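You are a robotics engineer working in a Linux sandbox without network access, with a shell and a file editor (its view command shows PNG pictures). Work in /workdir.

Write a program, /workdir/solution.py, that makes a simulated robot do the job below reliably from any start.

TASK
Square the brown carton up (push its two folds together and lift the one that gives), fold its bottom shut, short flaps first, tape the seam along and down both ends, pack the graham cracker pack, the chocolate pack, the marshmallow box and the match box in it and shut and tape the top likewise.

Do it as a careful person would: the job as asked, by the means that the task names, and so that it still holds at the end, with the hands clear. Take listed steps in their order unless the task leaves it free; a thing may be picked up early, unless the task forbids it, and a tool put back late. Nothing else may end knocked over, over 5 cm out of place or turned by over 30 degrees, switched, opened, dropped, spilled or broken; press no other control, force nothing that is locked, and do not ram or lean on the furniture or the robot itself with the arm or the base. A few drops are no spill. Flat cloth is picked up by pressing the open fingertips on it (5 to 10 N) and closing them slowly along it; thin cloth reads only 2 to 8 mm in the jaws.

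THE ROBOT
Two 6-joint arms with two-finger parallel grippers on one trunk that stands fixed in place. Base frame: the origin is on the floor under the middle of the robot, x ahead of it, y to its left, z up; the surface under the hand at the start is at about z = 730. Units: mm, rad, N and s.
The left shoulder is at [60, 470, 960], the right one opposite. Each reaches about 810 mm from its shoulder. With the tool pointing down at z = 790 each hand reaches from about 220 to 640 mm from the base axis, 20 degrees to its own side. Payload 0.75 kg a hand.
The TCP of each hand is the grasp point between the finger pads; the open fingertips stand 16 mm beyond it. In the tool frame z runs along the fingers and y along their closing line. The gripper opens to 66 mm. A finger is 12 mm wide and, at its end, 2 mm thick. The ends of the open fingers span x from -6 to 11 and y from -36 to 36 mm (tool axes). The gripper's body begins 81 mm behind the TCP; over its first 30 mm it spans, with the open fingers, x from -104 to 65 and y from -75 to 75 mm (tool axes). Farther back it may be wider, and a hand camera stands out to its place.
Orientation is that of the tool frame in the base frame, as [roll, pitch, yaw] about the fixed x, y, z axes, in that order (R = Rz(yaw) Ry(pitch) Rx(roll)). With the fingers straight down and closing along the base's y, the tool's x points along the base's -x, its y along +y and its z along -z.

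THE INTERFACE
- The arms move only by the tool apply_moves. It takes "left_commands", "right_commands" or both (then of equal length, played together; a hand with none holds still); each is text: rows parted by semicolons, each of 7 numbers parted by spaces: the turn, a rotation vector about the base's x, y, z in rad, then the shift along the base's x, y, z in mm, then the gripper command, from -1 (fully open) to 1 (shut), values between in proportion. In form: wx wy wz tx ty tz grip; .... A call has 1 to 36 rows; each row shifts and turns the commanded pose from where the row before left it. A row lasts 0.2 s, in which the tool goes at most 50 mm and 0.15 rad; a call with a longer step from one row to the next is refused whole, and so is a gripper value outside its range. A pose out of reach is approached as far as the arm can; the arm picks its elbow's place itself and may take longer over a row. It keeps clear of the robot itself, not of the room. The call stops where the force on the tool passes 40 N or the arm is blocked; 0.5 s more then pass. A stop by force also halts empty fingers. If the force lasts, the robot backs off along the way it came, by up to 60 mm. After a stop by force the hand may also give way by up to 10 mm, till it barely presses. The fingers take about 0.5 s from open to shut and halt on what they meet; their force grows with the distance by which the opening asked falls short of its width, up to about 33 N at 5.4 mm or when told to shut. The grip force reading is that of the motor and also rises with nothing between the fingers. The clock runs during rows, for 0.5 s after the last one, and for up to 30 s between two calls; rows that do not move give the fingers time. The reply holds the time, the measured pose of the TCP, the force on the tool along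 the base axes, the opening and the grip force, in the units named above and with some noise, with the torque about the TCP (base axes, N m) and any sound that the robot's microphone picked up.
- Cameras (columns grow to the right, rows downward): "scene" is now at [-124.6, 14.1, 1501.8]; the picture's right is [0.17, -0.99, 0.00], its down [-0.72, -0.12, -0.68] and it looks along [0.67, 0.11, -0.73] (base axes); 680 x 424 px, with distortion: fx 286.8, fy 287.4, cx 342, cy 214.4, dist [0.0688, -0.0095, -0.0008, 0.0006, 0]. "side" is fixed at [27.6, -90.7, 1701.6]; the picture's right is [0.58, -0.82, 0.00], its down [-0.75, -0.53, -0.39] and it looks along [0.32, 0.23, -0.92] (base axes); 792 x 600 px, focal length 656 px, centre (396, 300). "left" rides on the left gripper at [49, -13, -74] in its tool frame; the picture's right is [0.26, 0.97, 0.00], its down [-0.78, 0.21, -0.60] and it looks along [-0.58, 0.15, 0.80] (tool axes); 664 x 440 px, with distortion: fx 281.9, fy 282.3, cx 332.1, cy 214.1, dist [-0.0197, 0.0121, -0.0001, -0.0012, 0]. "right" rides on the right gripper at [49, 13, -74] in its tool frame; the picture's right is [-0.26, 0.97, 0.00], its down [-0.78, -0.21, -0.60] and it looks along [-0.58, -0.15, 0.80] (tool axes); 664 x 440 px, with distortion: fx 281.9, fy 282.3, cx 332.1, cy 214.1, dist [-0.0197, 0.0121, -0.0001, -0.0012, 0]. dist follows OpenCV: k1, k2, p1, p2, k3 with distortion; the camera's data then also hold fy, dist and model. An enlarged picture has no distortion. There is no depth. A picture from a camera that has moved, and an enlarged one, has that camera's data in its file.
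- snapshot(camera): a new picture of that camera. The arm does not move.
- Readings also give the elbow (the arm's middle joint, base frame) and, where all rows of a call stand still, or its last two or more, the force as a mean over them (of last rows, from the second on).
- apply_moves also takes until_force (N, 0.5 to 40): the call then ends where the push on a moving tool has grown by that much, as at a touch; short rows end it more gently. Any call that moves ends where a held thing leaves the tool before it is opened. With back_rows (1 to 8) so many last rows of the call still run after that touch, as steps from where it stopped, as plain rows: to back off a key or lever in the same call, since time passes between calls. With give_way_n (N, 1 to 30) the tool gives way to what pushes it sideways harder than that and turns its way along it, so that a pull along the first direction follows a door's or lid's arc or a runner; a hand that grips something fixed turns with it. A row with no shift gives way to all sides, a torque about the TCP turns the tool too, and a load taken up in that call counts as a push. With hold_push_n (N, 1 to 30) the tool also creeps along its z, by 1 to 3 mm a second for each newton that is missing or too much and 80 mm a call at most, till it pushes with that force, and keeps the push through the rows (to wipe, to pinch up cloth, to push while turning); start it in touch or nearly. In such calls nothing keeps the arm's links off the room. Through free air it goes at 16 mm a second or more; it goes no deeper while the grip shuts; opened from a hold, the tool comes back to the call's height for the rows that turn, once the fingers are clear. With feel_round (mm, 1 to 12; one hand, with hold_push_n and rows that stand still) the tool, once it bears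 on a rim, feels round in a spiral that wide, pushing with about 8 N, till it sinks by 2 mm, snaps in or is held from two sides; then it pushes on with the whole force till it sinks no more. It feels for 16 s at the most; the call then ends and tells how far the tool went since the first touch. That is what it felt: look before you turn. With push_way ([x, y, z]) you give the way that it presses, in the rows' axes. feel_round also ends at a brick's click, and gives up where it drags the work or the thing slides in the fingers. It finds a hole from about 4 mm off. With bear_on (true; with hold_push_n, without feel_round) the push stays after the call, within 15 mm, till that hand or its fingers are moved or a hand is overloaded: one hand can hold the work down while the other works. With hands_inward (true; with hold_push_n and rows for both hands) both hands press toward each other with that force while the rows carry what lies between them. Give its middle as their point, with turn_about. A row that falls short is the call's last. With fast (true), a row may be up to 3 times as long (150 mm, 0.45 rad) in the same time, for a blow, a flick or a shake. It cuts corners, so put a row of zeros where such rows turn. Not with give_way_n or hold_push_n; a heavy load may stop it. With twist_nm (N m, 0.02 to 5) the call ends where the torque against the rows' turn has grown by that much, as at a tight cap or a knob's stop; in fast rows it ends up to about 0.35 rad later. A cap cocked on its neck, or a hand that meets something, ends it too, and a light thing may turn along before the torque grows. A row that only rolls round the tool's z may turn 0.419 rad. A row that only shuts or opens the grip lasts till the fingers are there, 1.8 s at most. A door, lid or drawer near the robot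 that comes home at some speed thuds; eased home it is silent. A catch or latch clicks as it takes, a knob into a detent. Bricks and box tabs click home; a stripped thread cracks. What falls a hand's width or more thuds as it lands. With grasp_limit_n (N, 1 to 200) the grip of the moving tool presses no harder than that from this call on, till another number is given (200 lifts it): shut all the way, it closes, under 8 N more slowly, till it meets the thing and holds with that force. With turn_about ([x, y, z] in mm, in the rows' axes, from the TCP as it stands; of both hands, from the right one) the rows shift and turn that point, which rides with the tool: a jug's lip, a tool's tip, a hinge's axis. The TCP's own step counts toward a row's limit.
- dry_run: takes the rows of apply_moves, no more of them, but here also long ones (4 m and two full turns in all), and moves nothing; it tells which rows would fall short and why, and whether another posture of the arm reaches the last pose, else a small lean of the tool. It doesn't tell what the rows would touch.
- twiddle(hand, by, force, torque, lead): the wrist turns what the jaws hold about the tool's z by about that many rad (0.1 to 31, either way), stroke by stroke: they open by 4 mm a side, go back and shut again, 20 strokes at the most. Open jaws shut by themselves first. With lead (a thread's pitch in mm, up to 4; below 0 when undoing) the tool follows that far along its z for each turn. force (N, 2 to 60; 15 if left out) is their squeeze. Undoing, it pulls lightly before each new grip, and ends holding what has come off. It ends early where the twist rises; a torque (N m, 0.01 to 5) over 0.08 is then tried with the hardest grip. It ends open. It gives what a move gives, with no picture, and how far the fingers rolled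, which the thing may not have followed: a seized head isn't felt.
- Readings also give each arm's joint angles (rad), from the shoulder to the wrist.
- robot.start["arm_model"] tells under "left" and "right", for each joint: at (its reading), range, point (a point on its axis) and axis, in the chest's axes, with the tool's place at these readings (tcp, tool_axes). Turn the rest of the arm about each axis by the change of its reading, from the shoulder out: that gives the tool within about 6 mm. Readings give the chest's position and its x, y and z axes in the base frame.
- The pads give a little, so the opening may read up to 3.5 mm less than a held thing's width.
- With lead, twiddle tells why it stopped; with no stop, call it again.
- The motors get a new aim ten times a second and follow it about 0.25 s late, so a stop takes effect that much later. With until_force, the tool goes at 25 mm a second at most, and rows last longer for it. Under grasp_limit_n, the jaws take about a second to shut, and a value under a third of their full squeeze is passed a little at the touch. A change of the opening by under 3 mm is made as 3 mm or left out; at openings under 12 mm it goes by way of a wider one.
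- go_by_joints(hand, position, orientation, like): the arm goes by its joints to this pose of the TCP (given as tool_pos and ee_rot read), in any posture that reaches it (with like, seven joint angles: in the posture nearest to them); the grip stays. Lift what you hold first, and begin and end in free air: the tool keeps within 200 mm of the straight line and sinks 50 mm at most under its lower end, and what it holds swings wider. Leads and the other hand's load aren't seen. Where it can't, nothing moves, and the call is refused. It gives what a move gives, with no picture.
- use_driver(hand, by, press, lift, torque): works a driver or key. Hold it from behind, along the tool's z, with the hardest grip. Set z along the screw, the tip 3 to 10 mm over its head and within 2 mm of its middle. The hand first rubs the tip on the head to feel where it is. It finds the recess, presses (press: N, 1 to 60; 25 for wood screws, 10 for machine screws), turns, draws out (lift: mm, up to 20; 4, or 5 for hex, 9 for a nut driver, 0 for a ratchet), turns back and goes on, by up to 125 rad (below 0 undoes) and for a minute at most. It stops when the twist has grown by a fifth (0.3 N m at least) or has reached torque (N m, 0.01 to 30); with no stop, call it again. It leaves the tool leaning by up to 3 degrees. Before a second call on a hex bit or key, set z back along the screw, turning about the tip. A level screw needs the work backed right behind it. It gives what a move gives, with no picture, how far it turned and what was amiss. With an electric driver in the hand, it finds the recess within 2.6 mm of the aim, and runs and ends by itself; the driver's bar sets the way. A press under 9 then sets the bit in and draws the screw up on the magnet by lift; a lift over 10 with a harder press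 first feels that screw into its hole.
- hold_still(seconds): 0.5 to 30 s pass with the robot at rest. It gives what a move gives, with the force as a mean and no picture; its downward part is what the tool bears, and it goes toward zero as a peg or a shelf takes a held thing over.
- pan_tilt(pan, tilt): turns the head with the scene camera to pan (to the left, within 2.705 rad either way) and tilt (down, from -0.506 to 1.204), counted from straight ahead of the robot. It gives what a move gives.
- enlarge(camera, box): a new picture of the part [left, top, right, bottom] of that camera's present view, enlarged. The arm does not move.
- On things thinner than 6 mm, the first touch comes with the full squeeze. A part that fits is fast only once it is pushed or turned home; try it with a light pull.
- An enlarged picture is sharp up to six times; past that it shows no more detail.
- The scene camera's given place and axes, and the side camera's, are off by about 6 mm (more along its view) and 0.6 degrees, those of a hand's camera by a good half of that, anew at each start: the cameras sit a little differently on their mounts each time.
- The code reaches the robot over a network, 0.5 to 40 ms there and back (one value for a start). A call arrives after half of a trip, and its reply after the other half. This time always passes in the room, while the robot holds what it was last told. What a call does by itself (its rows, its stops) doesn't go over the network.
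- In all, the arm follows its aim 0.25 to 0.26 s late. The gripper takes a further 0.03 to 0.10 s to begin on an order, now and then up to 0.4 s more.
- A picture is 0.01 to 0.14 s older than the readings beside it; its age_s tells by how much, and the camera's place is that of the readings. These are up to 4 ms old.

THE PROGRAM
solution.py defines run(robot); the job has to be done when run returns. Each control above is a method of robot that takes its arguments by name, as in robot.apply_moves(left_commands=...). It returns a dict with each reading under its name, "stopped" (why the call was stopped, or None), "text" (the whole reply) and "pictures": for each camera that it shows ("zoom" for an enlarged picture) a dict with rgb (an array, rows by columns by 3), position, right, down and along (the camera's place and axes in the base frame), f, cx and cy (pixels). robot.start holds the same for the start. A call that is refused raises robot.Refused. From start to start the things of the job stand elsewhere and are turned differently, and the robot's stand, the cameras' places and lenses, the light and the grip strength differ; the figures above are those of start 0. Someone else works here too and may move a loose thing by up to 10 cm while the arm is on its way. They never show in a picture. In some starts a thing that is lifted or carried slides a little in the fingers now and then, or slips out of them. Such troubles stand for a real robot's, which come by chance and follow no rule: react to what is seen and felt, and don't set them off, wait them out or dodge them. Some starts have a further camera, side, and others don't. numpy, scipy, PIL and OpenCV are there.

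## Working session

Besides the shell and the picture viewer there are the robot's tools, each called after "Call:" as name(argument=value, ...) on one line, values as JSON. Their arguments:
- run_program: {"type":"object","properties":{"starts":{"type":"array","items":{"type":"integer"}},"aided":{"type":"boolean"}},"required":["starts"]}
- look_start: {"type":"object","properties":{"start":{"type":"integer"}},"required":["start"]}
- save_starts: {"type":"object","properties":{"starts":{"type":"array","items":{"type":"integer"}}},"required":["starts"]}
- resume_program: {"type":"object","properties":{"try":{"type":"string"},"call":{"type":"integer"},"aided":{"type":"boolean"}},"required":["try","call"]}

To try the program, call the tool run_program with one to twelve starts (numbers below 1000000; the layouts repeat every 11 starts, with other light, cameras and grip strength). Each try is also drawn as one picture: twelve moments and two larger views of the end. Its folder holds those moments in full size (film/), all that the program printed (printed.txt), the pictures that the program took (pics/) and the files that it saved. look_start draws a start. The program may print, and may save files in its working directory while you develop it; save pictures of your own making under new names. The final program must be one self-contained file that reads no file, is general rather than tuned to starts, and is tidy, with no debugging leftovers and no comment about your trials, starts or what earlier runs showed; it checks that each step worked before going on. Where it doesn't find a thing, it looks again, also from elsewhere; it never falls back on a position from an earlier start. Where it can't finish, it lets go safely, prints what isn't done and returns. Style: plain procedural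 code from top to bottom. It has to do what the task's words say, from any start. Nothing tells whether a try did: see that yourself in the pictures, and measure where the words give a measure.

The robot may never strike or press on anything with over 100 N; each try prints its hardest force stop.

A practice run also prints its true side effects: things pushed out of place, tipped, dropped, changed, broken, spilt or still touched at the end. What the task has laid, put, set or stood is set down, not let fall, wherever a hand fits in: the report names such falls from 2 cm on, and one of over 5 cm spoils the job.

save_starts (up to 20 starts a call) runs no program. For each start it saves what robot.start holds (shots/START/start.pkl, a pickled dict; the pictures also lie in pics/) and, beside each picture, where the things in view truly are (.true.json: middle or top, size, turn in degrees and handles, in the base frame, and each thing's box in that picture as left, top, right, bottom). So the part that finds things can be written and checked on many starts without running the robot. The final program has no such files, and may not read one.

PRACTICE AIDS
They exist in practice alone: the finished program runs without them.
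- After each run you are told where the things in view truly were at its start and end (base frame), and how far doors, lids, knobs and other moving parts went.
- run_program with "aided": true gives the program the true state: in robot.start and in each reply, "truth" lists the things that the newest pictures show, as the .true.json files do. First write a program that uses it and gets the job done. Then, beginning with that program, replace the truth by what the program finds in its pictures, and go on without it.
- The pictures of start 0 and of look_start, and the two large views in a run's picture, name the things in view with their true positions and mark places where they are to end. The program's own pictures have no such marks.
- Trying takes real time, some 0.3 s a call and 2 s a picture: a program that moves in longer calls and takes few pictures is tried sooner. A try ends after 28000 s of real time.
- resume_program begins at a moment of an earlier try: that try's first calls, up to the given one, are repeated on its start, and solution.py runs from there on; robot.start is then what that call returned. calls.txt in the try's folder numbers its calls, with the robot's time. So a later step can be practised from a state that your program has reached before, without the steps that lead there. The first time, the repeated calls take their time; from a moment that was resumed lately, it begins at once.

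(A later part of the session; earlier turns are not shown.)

```bash
cd /workdir && sed -n 800,1180p solution.py
```

```text
    rims = []
    for k, (colours, beyond, parts) in enumerate(model):
        inside = silhouette(view, placed(parts, guess))
        rims.append((view, k, *rim(view, colours, beyond, area=0.4 * inside.sum() * ('lit' in colours), within=grown(inside, 40))))
    fits = [fit_outlines(rims, lambda pose: [placed(parts, pose) for *_, parts in model], guess + turn(Z, guess[2]) @ Y * aside, (20, 20, 10))
            for aside in (0, -7, 7)]
    pose, doubt, count = max(fits, key=lambda fit: fit[2])
    (colour, *_), _, body = model[-1]
    inside, own = silhouette(view, placed(body, pose)), tidied(mask(view, colour), 3)
    area = max(inside.sum(), 1)
    past_ends = silhouette(view, placed(np.array(body) * vec(1.35, 1, 1), pose)) & ~grown(inside, 2 + 0.03 * area ** 0.5)
    filled, spilt = (own & inside).sum() / area, (own & past_ends).sum() / area
    empty = (stretches(view, ('dull table',), 0.4 * area) & inside).sum() / area
    if model is GUN:
        return pose if filled > 0.4 and count > 120 else None
    outlined = doubt.max() < 3.5 and count > 50 or view['camera'] in HANDS and filled > 0.4
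    return pose if outlined and filled > 0.12 and empty < 0.18 and spilt < 0.025 else None


def find_gun():
    for view in looks(vec(480, -420, TABLE), 700):
        patches = blobs(view, 'red', 45, fill=3)[:4]
        hubs = [middle for middle, long, short, _ in patches if 55 < short and long < 100]
        handles = [middle for middle, long, short, _ in patches if long > 70]
        for hub, handle in ((a, b) for a in hubs for b in handles if 80 < np.linalg.norm(a - b) < 170):
            yaw = np.degrees(np.arctan2(*(hub - handle)[::-1])) - 11
            pose = locate(GUN, view, np.r_[hub - (turn(Z, yaw) @ HUB)[:2], yaw])
            if pose is not None:
                return pose
    raise Trouble('the tape gun is not in sight')


def pack_model(name):
    colour, size = PACKS[name]
    return [((colour, 'lit'), ('dull table', 'shade'), [block(size)])]


def find_pack(name):
    """A pack's pose on the table, and the view that shows it."""
    colour, size = PACKS[name]
    for view in looks(vec(440, 200, TABLE), 850):
        for middle, _, _, yaw in blobs(view, colour, size[2] / 2)[:2]:
            for more in (0, 30, -30, 90):
                pose = locate(pack_model(name), view, np.r_[middle, yaw + more])
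                if pose is not None:
                    return pose, view
    raise Trouble('the %s is not in sight' % name)


def gripping(pose, grip, height=0.):
    return placed(grip[0], pose) + height * Z, turn(Z, pose[2]) @ grip[1]


def take(hand, model, pose, grip, width, squeeze):
    """Look closely at a thing, from ever nearer, and shut the fingers on it. Returns its pose."""
    jaws(**{hand: 66})
    for height in (110, 65, 80, 65):
        travel(hand, gripping(pose, grip, height))
        settle(hand)
        seen = locate(model, hand_view(hand), pose)
        if seen is not None:
            before, pose = pose, seen
            if height < 100 and np.abs(pose - before).max() < 4:
                break
    need(seen is not None, 'a thing is not where it was')
    go(hand, gripping(pose, grip, 36), step=15)
    settle(hand, within=0.7)
    for height in (24, 12, 0):
        need(go(hand, gripping(pose, grip, height), step=6) and lag(hand)[2] > -5, 'the fingers came down on something')
    settle(hand)
    jaws(**{hand: 0}, grasp_limit_n=squeeze)
    need(abs(gap(hand) - width) < 5, 'the fingers missed their grip')
    return pose


def let_go(hand, opening=66):
    jaws(**{hand: opening}, grasp_limit_n=FULL_SQUEEZE)
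    shift(hand, 80 * Z, step=15)


def shove_gun(goal):
    """Slide the gun over the table to a pose, and note where it came from; returns the pose that it has then."""
    for _ in range(3):
        pose = find_gun()
        if 'gun home' in state and np.all(np.abs(pose - goal) < (16, 16, 7)):
            return pose
        need(in_reach('right', [gripping(pose, SHOVE_GRIP)], [state.get('bulk')]), 'the tape gun lies where it cannot be slid')
        pose = take('right', GUN, pose, SHOVE_GRIP, 22, FULL_SQUEEZE)
        state.setdefault('gun home', pose)
        go('right', [gripping(pose + (goal - pose) * part, SHOVE_GRIP, 1) for part in np.linspace(0, 1, 7)[1:]], step=12)
        settle('right', within=2)
        let_go('right')
        park('right')
    raise Trouble('the tape gun does not stay where it is put')


def pack_grips(pose, size, leans=(0,), rolls=(0,), bulk=None, lift=110):
    """Grips across a pack's width that the left hand can reach, clear of a bulk, the most upright first."""
    tilts = sorted(((lean, roll) for lean in leans for roll in rolls), key=lambda tilt: abs(tilt[0]) + 3 * abs(tilt[1]))
    attitudes = [turn(Y, lean) @ turn(X, roll) @ DOWN @ turn(Z, flip) for lean, roll in tilts for flip in (0, 180)]
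    grips = [(vec(8 * R[0, 0], 0, min(size[2] - 14, 23 - 15 * abs(R[2, 1]))), R) for R in attitudes]
    farther = pose + 14 * unit(np.r_[pose[:2] - SHOULDER['left'][:2], 0])
    return [grip for grip in grips if in_reach('left', [gripping(pose, grip)], [bulk])
            and in_reach('left', [gripping(pose, grip, lift), gripping(farther, grip), gripping(farther, grip, lift)])]


def fetching_grips(pose, size):
    return pack_grips(pose, size, range(-30, 31, 10), (0, -6, 6), state.get('bulk'))


def packing_grips(pose, size, margin=0):
    """Upright grips on a pack that keep the hand off the carton, as it stands open for packing."""
    bulk = placed(0 * Z, PACKING_STATION), X, vec(LENGTH / 2 + 5, WIDTH / 2 + 58, HEIGHT + FLAP) + margin
    return pack_grips(pose, size, bulk=bulk, lift=175)


def best_spots(view, pose, size, spots, most):
    """Spots for a pack, near and free ones first, where other things take up at most that share of the room it needs."""
    free = cv2.medianBlur(mask(view, 'table'), 9) | grown(silhouette(view, placed([block(size)], pose)), 5)
    room = np.stack(np.meshgrid(*[np.linspace(-0.5, 0.5, 20)] * 2, [0]), axis=-1)[:, :, 0] * (size + vec(30, 36, 0))
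    taken = [(spot, 1 - mask_at(view, free, placed(room, spot)).mean()) for spot in spots]
    return [spot for spot, part in sorted(taken, key=lambda item: np.linalg.norm(item[0] - pose) + 4000 * item[1]) if part <= most]


def strokes(top, shifts):
    """First and last poses of shut fingers that press on a thing's top and draw it along."""
    for by, lean, flip in ((by, lean, flip) for by in shifts for lean in (35, 25, 45, 15, 53) for flip in (1, -1)):
        start = top - 3 * unit(by)
        yield [(p, frame(leaning(-unit(by), degrees), flip * by)) for p, degrees in ((start, lean), (start + by, min(lean, 28)))]


def draw_along(hand, stroke, push):
    start, end = stroke
    jaws(**{hand: 0})
    travel(hand, raised(start, 50))
    go(hand, raised(start, 10))
    settle(hand)
    if creep({hand: -Z}, 30, give=push, step=1.5, push=push):
        go(hand, raised(end, (aim(hand)[0] - start[0])[2]), step=6)
    shift(hand, 55 * Z)


def slide(name, pose, view):
    """Draw a pack that the jaws cannot get round to where they can."""
    size = PACKS[name][1]
    spots = [pose + far * turn(Z, heading) @ X for far in (30, 50, 80, 120, 170) for heading in range(0, 360, 30)]
    shifts = (spot - pose for spot in best_spots(view, pose, size, spots, 1) if fetching_grips(0.2 * pose + 0.8 * spot, size))
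    stroke = next((ends for ends in strokes(placed(size[2] * Z, pose), shifts)
                   if in_reach('left', [raised(at, height) for at in ends for height in (-12, 50)])), None)
    need(stroke, 'there is no way to move the ' + name)
    draw_along('left', stroke, 8)


def has_slid(name, grip):
    """Whether the left hand's camera shows a lifted pack well off its place in the fingers."""
    colour, size = PACKS[name]
    view, (p, R) = hand_view('left'), tip_pose('left')

    def held(numbers):
        return [[p + (block(size) - grip[0] + numbers[:3]) @ turn(Y, numbers[3]).T @ grip[1] @ R.T]]

    rims = [(view, 0, *border(1 - tidied(mask(view, colour), 3, 15), grown(silhouette(view, held(np.zeros(4))[0]), 80), 400))]
    fits = [fit_outlines(rims, held, (along, 0, 0, 0), (15, 2, 2, 15), (gate, 15, 5, 3)) for along in (0, -25, 25) for gate in (20, 80)]
    along, _, _, pitch = max(fits, key=lambda fit: fit[2] - 0.4 * abs(fit[0][0]))[0]
    return abs(along) > 11 or abs(pitch) > 12


def carry(name, grip, way):
    """Take a gripped pack through poses; if it slides in the fingers or meets something, put it back."""
    passed = [raised(aim('left'), 1)]
    for pose in way:
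        planned = plan({'left': [pose]}, 5 if pose is way[-1] else 15)
        arrived = planned and play(planned)
        need(abs(gap('left') - PACKS[name][1][1]) < 6, 'the %s slipped from the fingers' % name)
        if not arrived or pose is way[0] and has_slid(name, grip):
            go('left', passed[::-1], step=10)
            raise Trouble('the %s did not get to its place' % name)
        passed.append(pose)
        settle('left', within=1.5)


def relay(name, pose, view):
    """Lift a pack to a free spot where it can be taken for packing."""
    size = PACKS[name][1]
    spots = [vec(x, y, pose[2] + (yaw - pose[2] + 90) % 180 - 90) for x in range(280, 620, 20) for y in range(170, 470, 20) for yaw in (0, 90)]
    spots = [spot for spot in best_spots(view, pose, size, spots, 0.04) if packing_grips(spot, size, 10)]
    ways = ((grip, spot) for grip in fetching_grips(pose, size) for spot in spots
            if plan({'left': [gripping(pose, grip, 70), gripping(spot, grip, 70), gripping(spot, grip)]}, 30,
                    {'left': posture('left', gripping(pose, grip))}))
    grip, spot = next(ways, (None, None))
    need(grip, 'there is no free spot for the ' + name)
    pose = take('left', pack_model(name), pose, grip, size[1], PACK_SQUEEZE)
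    carry(name, grip, [gripping(pose, grip, 70)] + [gripping(spot, grip, height) for height in (70, 12, 1)])
    let_go('left')


def fetch(name):
    """A pack's pose, once it lies where it can be taken for packing: not in the carton's way, too far off or too near."""
    size = PACKS[name][1]
    for _ in range(6):
        pose, view = find_pack(name)
        if packing_grips(pose, size):
            return pose
        if fetching_grips(pose, size):
            relay(name, pose, view)
        else:
            slide(name, pose, view)
        park('left')
    raise Trouble('the %s does not stay where it is put' % name)


def make_room():
    insist(shove_gun, GUN_DOCK)
    for name in PACKS:
        insist(fetch, name)


# ---------------------------------------------------------------- squaring the carton up

BENCH = vec(385, 55, -90)


def edgewise(toward, lean):
    """Tool orientation that leans on the fingers' edge, the tips ahead and the camera on top."""
    return frame(leaning(toward, lean), np.cross(toward, Z))


def find_tube(guess):
    """The lying tube's pose, which is near a guess, and the angle of its short walls."""
    for view in looks(placed(vec(140, 0, 60), guess), 750):
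        rims = [(view, 0, *rim(view, ('card',), ('table', 'shade', 'paper'), most=400))]
        fits = [fit_outlines(rims, lambda numbers: [placed(lying(numbers[3]), numbers)], np.r_[guess, angle], (20, 20, 5, 15), gates)
                for angle in (90, 105, 65, 35, 10) for gates in ((40, 15, 5, 2.5), (110, 25, 10, 5, 2.5))]
        numbers, doubt, count = max(fits, key=lambda fit: fit[2])
        if count > 70 and doubt.max() < 4:
            return numbers[:3], numbers[3]
    raise Trouble('the carton is not in sight')


def is_square():
    """Get clear, and see whether the carton that was pushed open rests square."""
    park(*HANDS)
    pose, angle = find_tube(state['opened at'])
    state['box'] = np.r_[placed((LENGTH + WIDTH * np.cos(np.radians(angle))) / 2 * X, pose)[:2], pose[2]]
    return angle > 70


def drag():
    """Slide the flat carton under two fingertips to where both hands can work on it."""
    for _ in range(7):
        flat = find_flat()[0]
        if np.all(np.abs(flat - BENCH) < (16, 16, 4.5)):
            return flat
        for lean in (10, 14, 18, 22):
            tips = [{hand: (placed(vec(along, 0, 10), flat + (BENCH - flat) * part), edgewise(-SIDE[hand] * Y, lean))
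                     for hand, along in zip(HANDS, (35, 325))} for part in np.linspace(0, 1, 6)]
            if all(posture(hand, (p - 12 * SIDE[hand] * Y, R)) is not None for pair in tips for hand, (p, R) in pair.items()):
                break
        jaws(0, 0)
        for hand in HANDS:
            travel(hand, raised(tips[0][hand], 70))
        move(**{hand: raised(tips[0][hand], 8) for hand in HANDS}, step=15)
        need(creep({hand: -Z for hand in HANDS}, 30, give=6), 'the fingers do not find the carton')
        deeper = {hand: np.clip((35 - np.linalg.norm(force(hand))) / 4, 0, 4) for hand in HANDS}
        depth = {hand: (aim(hand)[0] - tips[0][hand][0])[2] - deeper[hand] for hand in HANDS}
        move(**{hand: [raised(pair[hand], depth[hand]) for pair in tips] for hand in HANDS}, step=10)
        move(**{hand: (aim(hand)[0] + np.clip(lag(hand), -8, 8) * vec(1, 1, 0), aim(hand)[1]) for hand in HANDS}, step=4)
        move(**{hand: raised(tips[-1][hand], 70) for hand in HANDS}, step=10)
        park(*HANDS)
    raise Trouble('the flat carton does not follow the fingers')


def squeeze_open(flat, height):
    """Push the folds together, the right one at a height, and lift that one. Returns the path of its hand if it gave."""
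    across = turn(Z, flat[2]) @ X
    stop, fold = placed(-21 * X, flat), placed((LENGTH + WIDTH + 16) * X, flat)
    hook = frame(leaning(-across, 25), -across)
    outer = -33 * hook[:, 1]
    ready = {'left': (stop + 10 * Z, edgewise(across, 18)), 'right': (fold - outer + 10 * Z, hook)}
    jaws(0, 66)
    for hand in HANDS:
        travel(hand, raised(ready[hand], 90))
    move(**ready, step=20)
    settle(*HANDS)
    need(creep({hand: -Z for hand in HANDS}, 26), 'the fingers do not find the table')
    table = tip('right')[2]
    go('right', ((fold - outer) * vec(1, 1, 0) + (table + height) * Z, hook), step=5)
    settle('right', within=0.5)
    need(creep({'right': -across}, 62, step=2.5), 'the fingers do not find the folds')
    stop, hinge, span = aim('left')[0], tip('right') - WIDTH * across - 5.6 * Z, np.linalg.norm(tip('right') + outer - tip('left'))

    def lifted(angle, push):
        return hinge + (WIDTH - push) * (np.cos(np.radians(angle)) * across + np.sin(np.radians(angle)) * Z), hook

    def backing(push, lean=18):
        return stop + push * across + (lean - 18) * 0.2 * Z, edgewise(across, lean)

    gave = move(left=[raised(backing(push), 1) for push in (4, 7, 7, 6)],
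                right=[lifted(3, 14), lifted(7.5, 26), lifted(14.5, 24), lifted(24, 17)], step=3)
    if gave and np.linalg.norm(tip('right') + outer - tip('left')) < span - 4:
        return lifted, backing
    move(left=backing(-6), right=lifted(1, -8), step=8)
    return None


def square():
    """Open the flat carton, and bend it past square for long enough that it rests square."""
    if 'opened at' in state and is_square():
        return
    for height in (10, 8.5, 11.5, 7, 10):
        flat = drag()
        paths = squeeze_open(flat, height)
        if paths:
            break
        move(**{hand: raised(aim(hand), 90) for hand in HANDS})
        park(*HANDS)
    need(paths, 'the folds do not give')
    lifted, backing = paths
    state['opened at'] = flat
    move(left=[backing(6, 26), backing(5, 35)], right=[lifted(32, 12), lifted(45, 11)], step=8)
    go('right', [lifted(angle, push) for angle, push in ((55, 11), (65, 12), (75, 14), (84, 16), (90, 17))], step=8)
    go('left', [raised(backing(-6, 35), 8), raised(backing(-30, 30), 70), raised(backing(-170, 18), 220)], step=15)
    go('right', [lifted(angle, push) for angle, push in ((98, 17), (106, 15), (114, 12), (122, 9), (130, 7), (137, 6))], step=8)
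    state['robot'].hold_still(seconds=10)
    shift('right', 130 * Z, step=25)
    need(is_square(), 'the carton does not stay square')


def is_standing():
    """Get clear, and see whether the tube stands on its flaps or lies on its side."""
    park(*HANDS)
    upended, (x, y, yaw) = see_carton([np.array(lying(90)) - LENGTH / 2 * X, standing(UPENDED, 0, 0)], 90)
    state['box'] = vec(x, y, yaw % 180 - 180)
    state.pop('bulk', None)
    if upended:
        stands(box=vec(x, y, (yaw + 120) % 180 - 120), rim=UPENDED, short=0, long=0)
    return upended


def stand_up():
    """Pinch the upper bottom flap, and set the tube down on its top flaps."""
    if is_standing():
        return
    middle, pinch = placed((WIDTH / 2 + 3) * Z, state['box']), vec(0, -95, WIDTH / 2 + 2)
    facing, final = state['box'][2], FLAP_STATION[2] - 180
    goal = placed(0 * Z, FLAP_STATION)
    aside = goal - 45 * Y

    def hanging(place, yaw, pitch, clearance):
        attitude = turn(Z, yaw) @ turn(X, -pitch)
        centre = np.array(place)
        centre[2] = TABLE + 132 * np.sin(np.radians(pitch)) + 82 * np.cos(np.radians(pitch)) + clearance
        return centre + attitude @ pinch, attitude @ frame(Y, -Z)

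    inward, R = turn(Z, facing) @ Y, hanging(middle, facing, 25, 0)[1]
    on_flap = middle + turn(Z, facing) @ pinch
    jaws(right=56)
    travel('right', (on_flap - 65 * inward + 100 * Z, R))
    go('right', [(on_flap - 65 * inward + 8 * Z, R), (on_flap, R)], step=15)
    settle('right')
    state['right']['gap'] = 0
    go('right', (on_flap + 45 * inward - 45 * R[:, 2], R), step=6)
    jaws(right=0)
    need(gap('right') > 0.5, 'the fingers missed the flap')
    go('right', hanging(middle, facing, 25, 30), step=12)
    parts = np.linspace(0, 1, 7)[1:]
    tipping = [hanging(middle + (aside - middle) * part ** 0.5, facing + (-135 - facing) * part ** 2, 25 + 65 * part, 32) for part in parts]
    turning = [hanging(aside + (goal - aside) * part ** 2, -135 + (final + 135) * part, 90, 32 - 8 * part) for part in parts]
    need(go('right', tipping + turning, step=20), 'the carton slipped')
    go('right', hanging(goal, final, 90, 0), step=6)
    jaws(right=40)
    shift('right', 75 * Z)
    stands(box=FLAP_STATION, rim=UPENDED, short=0, long=0)
    need(is_standing(), 'the carton does not stand')


# ---------------------------------------------------------------- folding the flaps

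# Height of the upper long flaps' creases above the table; the short flaps' lie a little lower.
UPENDED, UPRIGHT, STEP = 182., 103., 4.
# Poses of the standing carton: its middle, and the yaw of its seam.
```

```bash
cd /workdir && sed -n 1180,1520p solution.py
```

```text
# Poses of the standing carton: its middle, and the yaw of its seam.
FLAP_STATION = vec(372, -45, -45)
TAPE_STATION = {UPENDED: vec(365, -120, -12), UPRIGHT: vec(400, -115, -12)}


def standing(rim_height, short, long):
    """The standing carton, with its upper flaps bent inward by these angles."""
    parts = [block(vec(LENGTH + 2 * BOARD, WIDTH + 2 * BOARD, rim_height - 6))]
    for yaw, angle in ((0, short), (180, short), (-90, long), (90, long)):
        reach, half, crease = (WIDTH / 2, LENGTH / 2 - 2, rim_height - 2) if yaw % 180 else (LENGTH / 2, WIDTH / 2 - 3, rim_height - 6)
        end = (-reach + FLAP * np.sin(np.radians(angle)), crease + FLAP * np.cos(np.radians(angle)))
        parts.append(np.array(slab((-reach, crease), end, half)) @ turn(Z, yaw).T)
    return parts


def stands(**news):
    """Note the standing carton's pose (box), its rim's height, or how far its short or long flaps are bent inward."""
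    state.update(news)
    flare = FLAP * np.sin(np.radians(max(0, -state['long'])))
    size = vec(LENGTH / 2 + 5, WIDTH / 2 + 5 + flare, state['rim'] + 5 + FLAP * (state['long'] < 80))
    state['bulk'] = placed(0 * Z, state['box']), box_axes()[0], size


def fit_carton(view, shapes, yaws=(0,), merit=None):
    """Which of these shapes the carton has in a view, and its pose; None if none of them fits. merit weighs the second shape."""
    for beyond in (('table', 'paper'), ('table', 'shade', 'paper')):
        rims = [(view, 0, *rim(view, ('card',), beyond, most=500))]
        fits = [(*fit_outlines(rims, lambda pose: [placed(parts, pose)], state['box'] + yaw * Z, (20, 20, 8), (gate, 25, 10, 5, 3)), k)
                for k, parts in enumerate(shapes) for yaw in yaws for gate in (30, 110)]
        pose, doubt, count, shape = max(fits, key=lambda fit: fit[2] * (merit(view, fit[0]) if merit and fit[3] else 1))
        empty = share(view, placed(shapes[shape], pose), 'table')
        if count > 60 and empty < 0.1 and doubt.max() < 4:
            return shape, pose
    return None


def see_carton(shapes, height, merit=None):
    """Look for the carton, first as it last stood, then turned any way."""
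    for view in looks(placed(height * Z, state['box']), 680):
        found = fit_carton(view, shapes, merit=merit)
        if not found or np.abs(found[1] - state['box']).max() > 15:
            found = fit_carton(view, shapes, range(-60, 91, 30), merit)
        if found:
            return found
    raise Trouble('the carton is not in sight')


def box_parts():
    return standing(state['rim'], state['short'], state['long'])


def find_box():
    """Look where the carton stands now."""
    stands(box=see_carton([box_parts()], state['rim'] - 20)[1])


def expect_box():
    """With the hands at the ready, see that nobody has moved the carton meanwhile."""
    found = fit_carton(scene_view(on_box(0, 0, -20), 680), [box_parts()])
    need(not found or np.abs(found[1] - state['box']).max() < 15, 'the carton has been moved')


def on_box(x, y, z):
    """A point given along the seam, to its left and above the rim."""
    return placed(vec(x, y, state['rim'] + z), state['box'])


def box_axes():
    return turn(Z, state['box'][2]) @ X, turn(Z, state['box'][2]) @ Y


def pushing(toward, lean):
    """Tool orientation that leans on the fingers' edge, the tips ahead and the camera below."""
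    return edgewise(unit(toward), lean) @ turn(Z, 180)


def on_flap(crease, inward, angle, radius, off, R):
    """The pose of shut fingers that touch the outer face of a flap, bent inward by an angle."""
    along = np.sin(np.radians(angle)) * inward + np.cos(np.radians(angle)) * Z
    outer = np.sin(np.radians(angle)) * Z - np.cos(np.radians(angle)) * inward
    return crease + radius * along + (2 + off + 5.5 * abs(R[:, 0] @ outer) + 2 * abs(R[:, 1] @ outer)) * outer, R


def fold_short():
    """Bend both short flaps far into the carton, for long enough that they rest level."""
    seam, _ = box_axes()

    def at(angle, off=0):
        # The hands lean far, which keeps their bodies out from between the long flaps.
        radius, lean = np.clip(85 - angle / 1.5, 42, 55), np.clip(167 - angle, 25, 48)
        return {hand: on_flap(on_box(-113 * SIDE[hand], 0, -STEP), SIDE[hand] * seam, angle, radius, off, pushing(SIDE[hand] * seam, lean))
                for hand in HANDS}

    jaws(0, 0)
    for hand in HANDS:
        travel(hand, at(0, off=30)[hand])
    expect_box()
    move(**at(0, off=20), step=15)
    settle(*HANDS)
    bent = move(**together([at(angle) for angle in range(0, 166, 15)]), step=8) and all(lag(hand)[2] > -20 for hand in HANDS)
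    state['robot'].hold_still(seconds=12)
    move(**together([at(angle) for angle in range(140, 50, -20)]), step=10)
    move(**{hand: raised(aim(hand), 90) for hand in HANDS})
    stands(short=87)
    park(*HANDS)
    need(bent, 'a short flap did not go down')


def bring_box(goal):
    """Take the carton by its right long flap to a pose, unless it stands there."""
    for _ in range(4):
        find_box()
        start, lift = state['box'], 25 if state['rim'] == UPENDED else 2
        if np.all(np.abs(start - goal) < (9, 9, 5)):
            return
        bent = turn(X, -state['long'])
        R = bent @ turn(Y, -0.55 * state['long']) @ DOWN

        def at(part, radius=48, height=0):
            pose = start + (goal - start) * part
            return placed(vec(0, -WIDTH / 2 - BOARD / 2, state['rim'] + height) + radius * bent @ Z, pose), turn(Z, pose[2]) @ R

        jaws(right=56)
        travel('right', at(0, 115))
        go('right', at(0), step=15)
        settle('right')
        jaws(right=0)
        need(gap('right') > 0.5, 'the fingers missed the flap')
        go('right', [at(part, height=lift) for part in np.linspace(0, 1, 4)], step=12)
        go('right', at(1), step=6)
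        settle('right', within=2)
        jaws(right=40)
        go('right', at(1, 125), step=15)
        stands(box=goal)
        park('right')
    raise Trouble('the carton does not stay where it is put')


def holding_down(along, height, aside=0, lean=42, skew=40):
    """The pose of the open left hand across the seam, at a height above the shut flaps."""
    return on_box(along, aside, 6.5 + height), pushing(turn(Z, -skew) @ box_axes()[0], lean)


def fold_long():
    """Fold both long flaps, and leave the left hand holding them down."""
    seam, side = box_axes()
    attitude = {'left': pushing(0.3 * seam - side, 48), 'right': pushing(side - 0.2 * seam, 48)}

    def at(angle, off=-6, radius=62):
        return {hand: on_flap(on_box(15, 81.5 * SIDE[hand], 0), -SIDE[hand] * side, angle, radius, off, attitude[hand]) for hand in HANDS}

    first = state['long'] - 20
    jaws(0, 0)
    for hand in HANDS:
        travel(hand, raised(at(first, 5, 105)[hand], 40))
    expect_box()
    move(**together([at(first, 5, 105), at(first, 5)]), step=15)
    settle(*HANDS)
    for angle in np.linspace(first, 30, 7)[1:]:
        move(**at(angle), step=8)
        if any(np.linalg.norm(lag(hand)) > 18 for hand in HANDS):
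            move(**at(first, 5), step=8)
            raise Trouble('the long flaps jam')
    move(**together([at(angle) for angle in (45, 60, 75, 90)]), step=8)
    state['robot'].hold_still(seconds=10)
    stands(long=52)
    go('left', [at(angle, 0)['left'] for angle in (80, 60, 40)], step=15)
    state['left']['gap'] = 66
    go('left', holding_down(-45, 75, 25))
    go('left', [holding_down(-45, height, aside) for height, aside in ((45, 14), (22, 6), (0, 0), (-20, 0))], step=8)
    p, R = aim('right')
    go('right', [(p + 25 * Z, R), (p + 70 * Z - 70 * side, R)], step=15)
    stands(long=90, tacked=False)
    park('right')


def fold_flaps():
    station = TAPE_STATION[state['rim']]
    if state['long'] <= 0:
        bring_box(FLAP_STATION)
        fold_short()
        bring_box(np.r_[np.clip(state['edge'] + 100, station[0], 400), station[1:]])
    else:
        find_box()
    fold_long()


# ---------------------------------------------------------------- getting the gun back after a fall

# Colours, and points about the hub that have them: on the roll, on the roller and on the handle.
GUN_MARKS = [(('roll', 'red'), np.array([52 * r + z * Z for r in RING for z in (-22, 22)])),
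             (('roll',), np.array([ROLLER - HUB + z * Z for z in (-18, 0, 18)])),
             (('red', 'pink'), np.array([[x, y, z] for x in (-149, -120, -90, -60) for y in (-26, -10) for z in (17, 41)]) - HUB)]
# The hub's height, the pitch and the roll of the gun at rest: on its plate, on its face, and on edge.
GUN_RESTS = [(29, 0, 0), (29, 0, 180), (55, -21, -90), (55, 15, -90), (55, 45, -90), (55, -8, 90)]
HANDLE_END, HANDLE_NECK = vec(-128, -18, 29), vec(-65, -18, 29)
# A fallen gun is hung over a free place, and laid down there with its nose at a spot and its handle along a yaw.
FREE_PLACE, NOSE_SPOT, LAYING_YAW = vec(450, -440, TABLE), vec(530, -330, TABLE), 62


def fit_gun(views, near):
    """The hub's place and the attitude with which the gun best covers its colours in all views, and no table or paper."""
    votes = [(view, points, np.float32(mask(view, *colours) & spanned(mask(view, 'table'))) - 0.3 * np.float32(mask(view, 'table', 'paper')))
             for view in views for colours, points in GUN_MARKS]

    def scores(guesses):
        attitudes = Rotation.from_euler('ZYX', guesses[:, 3:], degrees=True).inv().as_matrix()
        return sum(mask_at(view, cells, guesses[:, None, :3] + points @ attitudes).sum(axis=1) / len(points) ** 0.5 for view, points, cells in votes)

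    fits, chance = [], np.random.default_rng(0)
    for height, pitch, roll in GUN_RESTS:
        guesses = vec(*near[:2], TABLE + height, 0, pitch, roll) + vec(90, 90, 0, 180, 0, 0) * chance.normal(size=(24000, 6))
        for scale in (1, 0.7, 0.5, 0.3, 0.2, 0.1):
            best, spread = guesses[np.argsort(-scores(guesses))[:int(10 + 50 * scale)]], scale * vec(16, 16, 2, 14, 2 + 8 * (roll == -90), 1)
            guesses = np.r_[best, best[chance.integers(len(best), size=1500)] + spread * chance.normal(size=(1500, 6))]
        fits.append(best[0])
    best = fits[np.argmax(scores(np.array(fits)))]
    need(scores(best[None])[0] > 2 * len(views), 'the tape gun cannot be made out')
    return best[:3], gun_attitude(*best[3:])


def see_fallen_gun():
    views = list(looks(vec(560, -380, TABLE), 750))[1:]
    near = next((middle for view in views for middle, *_ in blobs(view, 'red', 35)), None)
    need(near is not None, 'the tape gun is not in sight')
    hub = fit_gun(views, near)[0]
    views += filter(None, [view_from('right', [vec(min(hub[0], x), y, 1080) for x in (600, 520, 440, 360)], hub) for y in (-320, -560)])
    return fit_gun(views, hub)


def level(way):
    return unit(way * vec(1, 1, 0))


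def backed(pose, by):
    return pose[0] - by * pose[1][:, 2], pose[1]


def first_path(paths, *bulks):
    """The first of some paths that the right hand can follow; at its start it keeps off the table, the carton and other bulks."""
    for path in paths:
        above = raised(backed(path[0], 45), 55)
        if (ease('right', path[0]) > 0.1 and in_reach('right', [above, path[0]], [state['bulk'], *bulks])
                and hand_points('right', posture('right', path[0]))[:, 2].min() > TABLE + 4
                and clear('right', climb('right', posture('right', above), 70)[-1:])
                and plan({'right': path}, 15, {'right': posture('right', above)})):
            return path
    return None


def pinch_gun(pose):
    """Take a light hold of a part of the gun, about which it can swing."""
    travel('right', raised(backed(pose, 45), 55))
    go('right', backed(pose, 45))
    settle('right')
    need(go('right', pose, step=6) and lag('right') @ pose[1][:, 2] < 8, 'the fingers came down on something')
    jaws(right=0, grasp_limit_n=10)
    need(14 < gap('right') < 42, 'the fingers missed the tape gun')


def hanging_paths(hub, attitude, on_edge):
    """Paths from a pinch on the handle's end to where the gun hangs over the free place."""
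    way, end = level(attitude[:, 0]), hub + attitude @ (HANDLE_END - HUB)
    end[2] = max(end[2] - 18, TABLE + 6)
    swing = about(Z, -np.arctan2(*(end - SHOULDER['right'])[1::-1]))
    for closing in [turn(Z, skew) @ attitude[:, 2] for skew in (0, 14, -14)] if on_edge else [attitude[:, 1], -attitude[:, 1]]:
        lifted = [(FREE_PLACE + 325 * Z, swing @ frame(leaning(way, lean), closing)) for lean in (0, -15, 0)]
        for lean in (0, 15, -15, 30, -30):
            yield [(end, frame(leaning(way, lean), closing))] + lifted


def towing_paths(hub, attitude):
    """Paths from a pinch on the roller or on the handle's neck that draw the gun out past the carton, toward the free place."""
    on_roller = [turn(Z, aside - 17) @ turn(Y, tilt) for aside in range(-60, 61, 15) for tilt in range(0, 360, 10)]
    on_neck = [turn(X, roll) @ turn(Y, tilt) for roll in range(0, 360, 30) for tilt in range(-50, 51, 10)]
    for spot, depth, grips in ((ROLLER, 18, on_roller), (HANDLE_NECK, 10, on_neck)):
        start, end = (hub + attitude @ (point - HUB) for point in (spot, HANDLE_END))
        last = np.r_[np.clip((start + FREE_PLACE - end)[:2], (320, -590), (600, -350)), start[2]]
        tools = [attitude @ grip @ turn(Z, flip) for grip in grips for flip in (0, 180) if grip[0, 2] < 0.8]
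        # Best are fingers that slant and close level and across the gun; they come more upright on the way.
        tools.sort(key=lambda R: abs(R[2, 2] + 0.75) + abs(R[2, 1]) / 2 + abs(R[:, 1] @ unit(start - hub)))
        for R in (R for R in tools if R[2, 2] < -0.5):
            attitudes = [frame(R[:, 2] - more * (Z - R[2, 1] * R[:, 1]), R[:, 1]) for more in (0, 0.3, 1)]
            yield [(start + (last - start) * part + depth * tool[:, 2], tool) for part, tool in zip((0, vec(0.2, 0.6, 0), 1), attitudes)]


def lay_flat(spin, on_edge):
    """Stand the hanging gun on its nose, and tilt it over onto its plate; spin is the tool's roll that turns its face up."""
    way = turn(Z, LAYING_YAW) @ X
    axis = np.cross(way, Z)
    R = turn(axis, 15) @ turn(Z, LAYING_YAW) @ DOWN @ turn(Z, spin)
    end = NOSE_SPOT + 29 * way - 265 * R[:, 2]
    last, most = (62, 60) if on_edge else (69, 35)
    arc = [(NOSE_SPOT + turn(axis, tilt) @ (end - NOSE_SPOT), turn(axis, min(tilt, most)) @ R) for tilt in np.linspace(0, last, 9)]
    need(play({'right': blend(state['right']['q'], posture('right', raised(arc[0], 45)))}) and go('right', arc, step=10), 'the tape gun does not come down')


def retrieve_gun():
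    """Hang a fallen gun by its handle and lay it down the right way up, or else draw it to where that can be done."""
    hub, attitude = see_fallen_gun()
    on_edge = abs(attitude[2, 2]) < 0.6
    roll = hub, level(attitude[:, 0]), vec(36, 36, 46 if on_edge else 14)
    hanging = first_path(hanging_paths(hub, attitude, on_edge), roll)
    path = hanging or first_path(towing_paths(hub, attitude), roll)
    if not path:
        stroke = first_path(strokes(hub * vec(1, 1, 0) + (TABLE + 56) * Z, [140 * level(FREE_PLACE + x * X - hub) for x in (40, 110)]))
        need(stroke and not on_edge, 'the tape gun lies out of reach')
        return draw_along('right', stroke, 12)
    pinch_gun(path[0])
    need(go('right', path[1:], step=12), 'the tape gun slipped')
    if hanging:
        jaws(right=0, grasp_limit_n=FULL_SQUEEZE)
        lay_flat(90 if on_edge else 180 * (attitude[2, 2] * attitude[:, 0] @ frame(-Z, path[0][1][:, 1])[:, 0] > 0), on_edge)
    jaws(right=66)
    go('right', raised(backed(aim('right'), 45), 15), step=10)


def bring_gun(goal):
    """Get the gun to lie at a pose, from wherever it is; returns the pose that it has then."""
    for step in [lambda: shove_gun(goal), retrieve_gun] * 6 + [lambda: shove_gun(goal)]:
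        try:
            pose = step()
            if pose is not None:
                return pose
        except Trouble as trouble:
            print('Going after the tape gun, as %s.' % trouble)
        withdraw('right')
    raise Trouble('the tape gun cannot be got back')


# ---------------------------------------------------------------- taping

END = LENGTH / 2 + BOARD
GUN_AT_HAND = vec(510, -425, -40)


def gun_attitude(yaw, pitch, roll=90):
    return turn(Z, yaw) @ turn(Y, pitch) @ turn(X, roll)


def wielding(roller, attitude):
```

```bash
cd /workdir && sed -n 1715,1931p solution.py
```

```text
FLARE = -56.


def gaping(view, pose):
    """More than 1 where a carton on end would have its mouth dark under its upper flap, less than 1 where not."""
    flap, mouth = (np.median(sample(view, 'hsv', placed([[x, y, z] for x, z in strip for y in range(-60, 61, 10)], pose))[:, 2])
                   for strip in ([(x, 2 * END) for x in range(-70, -40, 5)], [(-90, z) for z in range(190, 216, 5)]))
    return np.clip(0.8 * flap / (mouth + 1e-3), 0.8, 1.3)


def on_end():
    """Get clear, and see whether the carton stands on one end, with its mouth toward the robot."""
    park(*HANDS)
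    parts = standing(UPRIGHT, 0, 0)
    tipped, pose = see_carton([parts, [np.asarray(part) @ turn(Y, -90).T + vec(90, 0, END) for part in parts]], 110, gaping)
    stands(box=pose)
    if tipped:
        state['bulk'] = *state['bulk'][:2], vec(95, WIDTH / 2 + 5, 2 * END)
    return tipped


def tip_over():
    """Clamp the long walls near one end between the backs of the shut fingers, and lift: the carton swings onto the other end."""
    if on_end():
        return
    start = np.r_[placed(-75 * X, state['box'])[:2], state['box'][2]]

    def clamping(part, half, clearance=0):
        pose, angle = start + (ON_END_STATION + 30 * X - start) * part, np.pi / 2 * part
        side = turn(Z, pose[2]) @ Y
        back = turn(side, 82 * part - 42) @ Z
        height = (UPENDED - 58) * np.cos(angle) + (END + 75) * np.sin(angle) + clearance
        return {hand: (placed(vec(0, SIDE[hand] * half, height), pose), frame(-back - 0.445 * SIDE[hand] * side, -side)) for hand in HANDS}

    def excess():
        return (lag('right') - lag('left')) @ unit(aim('left')[0] - aim('right')[0]) - 14

    jaws(0, 0)
    for hand in HANDS:
        travel(hand, clamping(0, 130)[hand])
    expect_box()
    move(**clamping(0, 98), step=15)
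    settle(*HANDS)
    half = 94
    while excess() < 0:
        half -= 2
        need(half > 66 and move(**clamping(0, half), step=4), 'the hands do not get hold of the carton')
    for part in np.linspace(0, 1, 7)[1:]:
        move(**clamping(part, half, 16), step=12)
        need(excess() > -10, 'the carton slipped from the hands')
        half += np.clip(excess(), -6, 6) / 2
    move(**clamping(1, half, -4), step=4)
    move(**together([clamping(1, 105), clamping(1, 135)]), step=8)
    stands(box=ON_END_STATION)
    state['bulk'] = *state['bulk'][:2], vec(95, WIDTH / 2 + 5, 2 * END)
    need(on_end(), 'the carton did not tip over')


def set_upright():
    """Pinch the right long flap of the carton on end, and lift: the carton swings onto its bottom."""
    if not on_end():
        return
    start = np.r_[placed(-60 * X, state['box'])[:2], state['box'][2]]

    def pinching(part, clearance=0, off=0):
        pose, angle = start + (UPRIGHT_STATION + 25 * X - start) * part, np.pi / 2 * part
        R = turn(Z, pose[2]) @ turn(Y, 90 * part - 68) @ DOWN
        height = (END + 25) * np.cos(angle) + 153 * np.sin(angle) + clearance
        return placed(vec(0, -WIDTH / 2 - BOARD / 2, height), pose) - off * R[:, 2], R

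    jaws(right=56)
    travel('right', pinching(0, off=65))
    go('right', pinching(0), step=15)
    settle('right')
    jaws(right=0)
    need(gap('right') > 0.5, 'the fingers missed the flap')
    go('right', [pinching(part, 25) for part in np.linspace(0, 1, 5)[1:]], step=12)
    go('right', pinching(1), step=6)
    jaws(right=40)
    go('right', pinching(1, off=70), step=15)
    stands(box=UPRIGHT_STATION)
    need(not on_end(), 'the carton did not come upright')


def turn_over():
    insist(tip_over)
    insist(set_upright)
    stands(rim=UPRIGHT, short=0, long=0)


def flare():
    """Bend both long flaps outward for good, to make room for the hand."""
    bring_box(PACKING_STATION)

    def at(angle, radius=55):
        reach, rise = radius * np.sin(np.radians(angle)), radius * np.cos(np.radians(angle))
        return {hand: (on_box(0, SIDE[hand] * (WIDTH / 2 + 33 + reach), rise), turn(Z, state['box'][2]) @ DOWN) for hand in HANDS}

    jaws(66, 66)
    for hand in HANDS:
        travel(hand, raised(at(-25)[hand], 60))
    expect_box()
    move(**at(-25), step=15)
    settle(*HANDS)
    move(**together([at(angle) for angle in (0, 15, 30, 45, 60, 75, 92)]), step=8)
    state['robot'].hold_still(seconds=10)
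    move(**together([at(angle) for angle in (75, 60, 45, 30)]), step=10)
    move(**{hand: raised(aim(hand), 70) for hand in HANDS})
    stands(long=FLARE)
    park(*HANDS)


# ---------------------------------------------------------------- packing

# Each pack's place along the seam and the height of its bed. They lie across the seam: the low ones at the ends,
# where the short flaps dip, and the tall ones stacked between.
STOWAGE = {'chocolate pack': (-70, 7), 'match box': (70, 7), 'graham cracker pack': (0, 4), 'marshmallow box': (0, 44)}


def way_in(name, pose, grip, about_face):
    """The left hand's poses from a pack on the table to its place; at the ends the hand leans away from the wall."""
    along, bed = STOWAGE[name]
    lean = -20 * np.sign(along)
    attitude = turn(Z, state['box'][2]) @ turn(Y, lean) @ turn(Z, about_face)
    R = attitude @ grip[1]
    aside = 5 * np.sign(R[:, 0] @ box_axes()[1])
    rest = bed + 4 + PACKS[name][1][1] / 2 * abs(np.sin(np.radians(lean))) - state['rim']
    halfway = (pose + np.r_[on_box(along, 190, 0)[:2], state['box'][2] + about_face]) / 2
    return [gripping(pose, grip, 175), gripping(halfway, grip, 175)] + [
        (on_box(along, y, z) + attitude @ grip[0], R) for y, z in ((190, 100), (70, 100), (aside, 15), (aside, rest + 15), (aside, rest))]


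def stow(name):
    colour, size = PACKS[name]
    pose = fetch(name)
    bring_box(PACKING_STATION)
    options = []
    for grip in packing_grips(pose, size):
        for about_face in (90, -90, 270, -270):
            start = posture('left', gripping(pose, grip))
            planned = plan({'left': way_in(name, pose, grip, about_face)}, 30, {'left': start})
            if planned:
                options.append((abs(planned['left'][-1][5] - start[5]), grip, about_face))
    need(options, 'there is no way into the carton for the ' + name)
    _, grip, about_face = min(options, key=lambda option: option[0])
    pose = take('left', pack_model(name), pose, grip, size[1], PACK_SQUEEZE)
    found = fit_carton(scene_view(on_box(0, 0, -20), 680), [box_parts()])
    if found and np.abs(found[1] - state['box']).max() > 5:
        stands(box=found[1])
    way = way_in(name, pose, grip, about_face)
    carry(name, grip, way)
    *_, over, mouth, _, rest = way
    jaws(left=66, grasp_limit_n=FULL_SQUEEZE)
    go('left', raised(rest, 30), step=5)
    go('left', raised(rest, 65), step=12)
    go('left', mouth, step=20)
    (along, bed), box = STOWAGE[name], state['box']
    seen = share(hand_view('left'), placed([block(size) + bed * Z], np.r_[on_box(along, 0, 0)[:2], box[2] + 90]), colour)
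    go('left', over, step=20)
    park('left')
    find_box()
    need(seen > 0.03 and np.abs(state['box'] - box).max() < 50, 'the %s is not in the carton' % name)


def centre(name):
    """See that the top pack lies midway between the short flaps, which have to pass it."""
    colour, size = PACKS[name]
    bed = STOWAGE[name][1] * Z
    model = [((colour,), ('inside',), [block(size) + bed])]
    for _ in range(4):
        find_box()
        goal, seam = state['box'] + 90 * Z, box_axes()[0]
        seen = next((pose for pose in (locate(model, view, goal) for view in looks(on_box(0, 0, -20), 680)) if pose is not None), None)
        need(seen is not None, 'the %s is not on the stack' % name)
        if np.abs((placed(block(size), seen) - on_box(0, 0, 0)) @ seam).max() < size[1] / 2 + 6:
            return
        grip = max(((place + bed, R) for place, R in pack_grips(seen, size)), key=lambda grip: ease('left', gripping(seen, grip)))
        pose = take('left', model, seen, grip, size[1], PACK_SQUEEZE)
        go('left', [gripping(pose, grip, 5), gripping(pose + goal - seen, grip, 5), gripping(pose + goal - seen, grip, 2)], step=4)
        settle('left')
        let_go('left')
        park('left')
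    raise Trouble('the %s does not stay in the middle' % name)


def pack():
    insist(flare)
    for name in STOWAGE:
        insist(stow, name)
    insist(centre, name)


# ---------------------------------------------------------------- the job

def tidy_up():
    withdraw(*HANDS)
    if 'gun home' in state:
        bring_gun(state['gun home'])


def run(robot):
    job = [('taking stock', survey), ('making room', make_room), ('squaring the carton up', lambda: insist(square)),
           ('standing it up', lambda: insist(stand_up)), ('folding the bottom shut', lambda: insist(fold_flaps)),
           ('taping the bottom', tape_seam), ('turning it over', turn_over), ('packing it', pack),
           ('folding the top shut', lambda: insist(fold_flaps)), ('taping the top', tape_seam)]
    begin(robot)
    try:
        while job:
            job[0][1]()
            del job[0]
        print('The carton is packed, shut and taped.')
    except (Trouble, robot.Refused) as trouble:
        print('Stopped, as %s. Not done: %s.' % (trouble, ', '.join(name for name, _ in job)))
    try:
        tidy_up()
    except (Trouble, robot.Refused) as trouble:
        print('Not done: putting the tape gun back, as %s.' % trouble)
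```

```bash
cd /workdir && cp solution.py dev/final_122.py && python3 -c "import ast;ast.parse(open('solution.py').read())" && grep -n -E "truth|open\(|pickle|import " solution.py
```

```text
6:import cv2
7:import numpy as np
8:from scipy.optimize import least_squares
9:from scipy.spatial.transform import Rotation
1072:def squeeze_open(flat, height):
1111:        paths = squeeze_open(flat, height)
```

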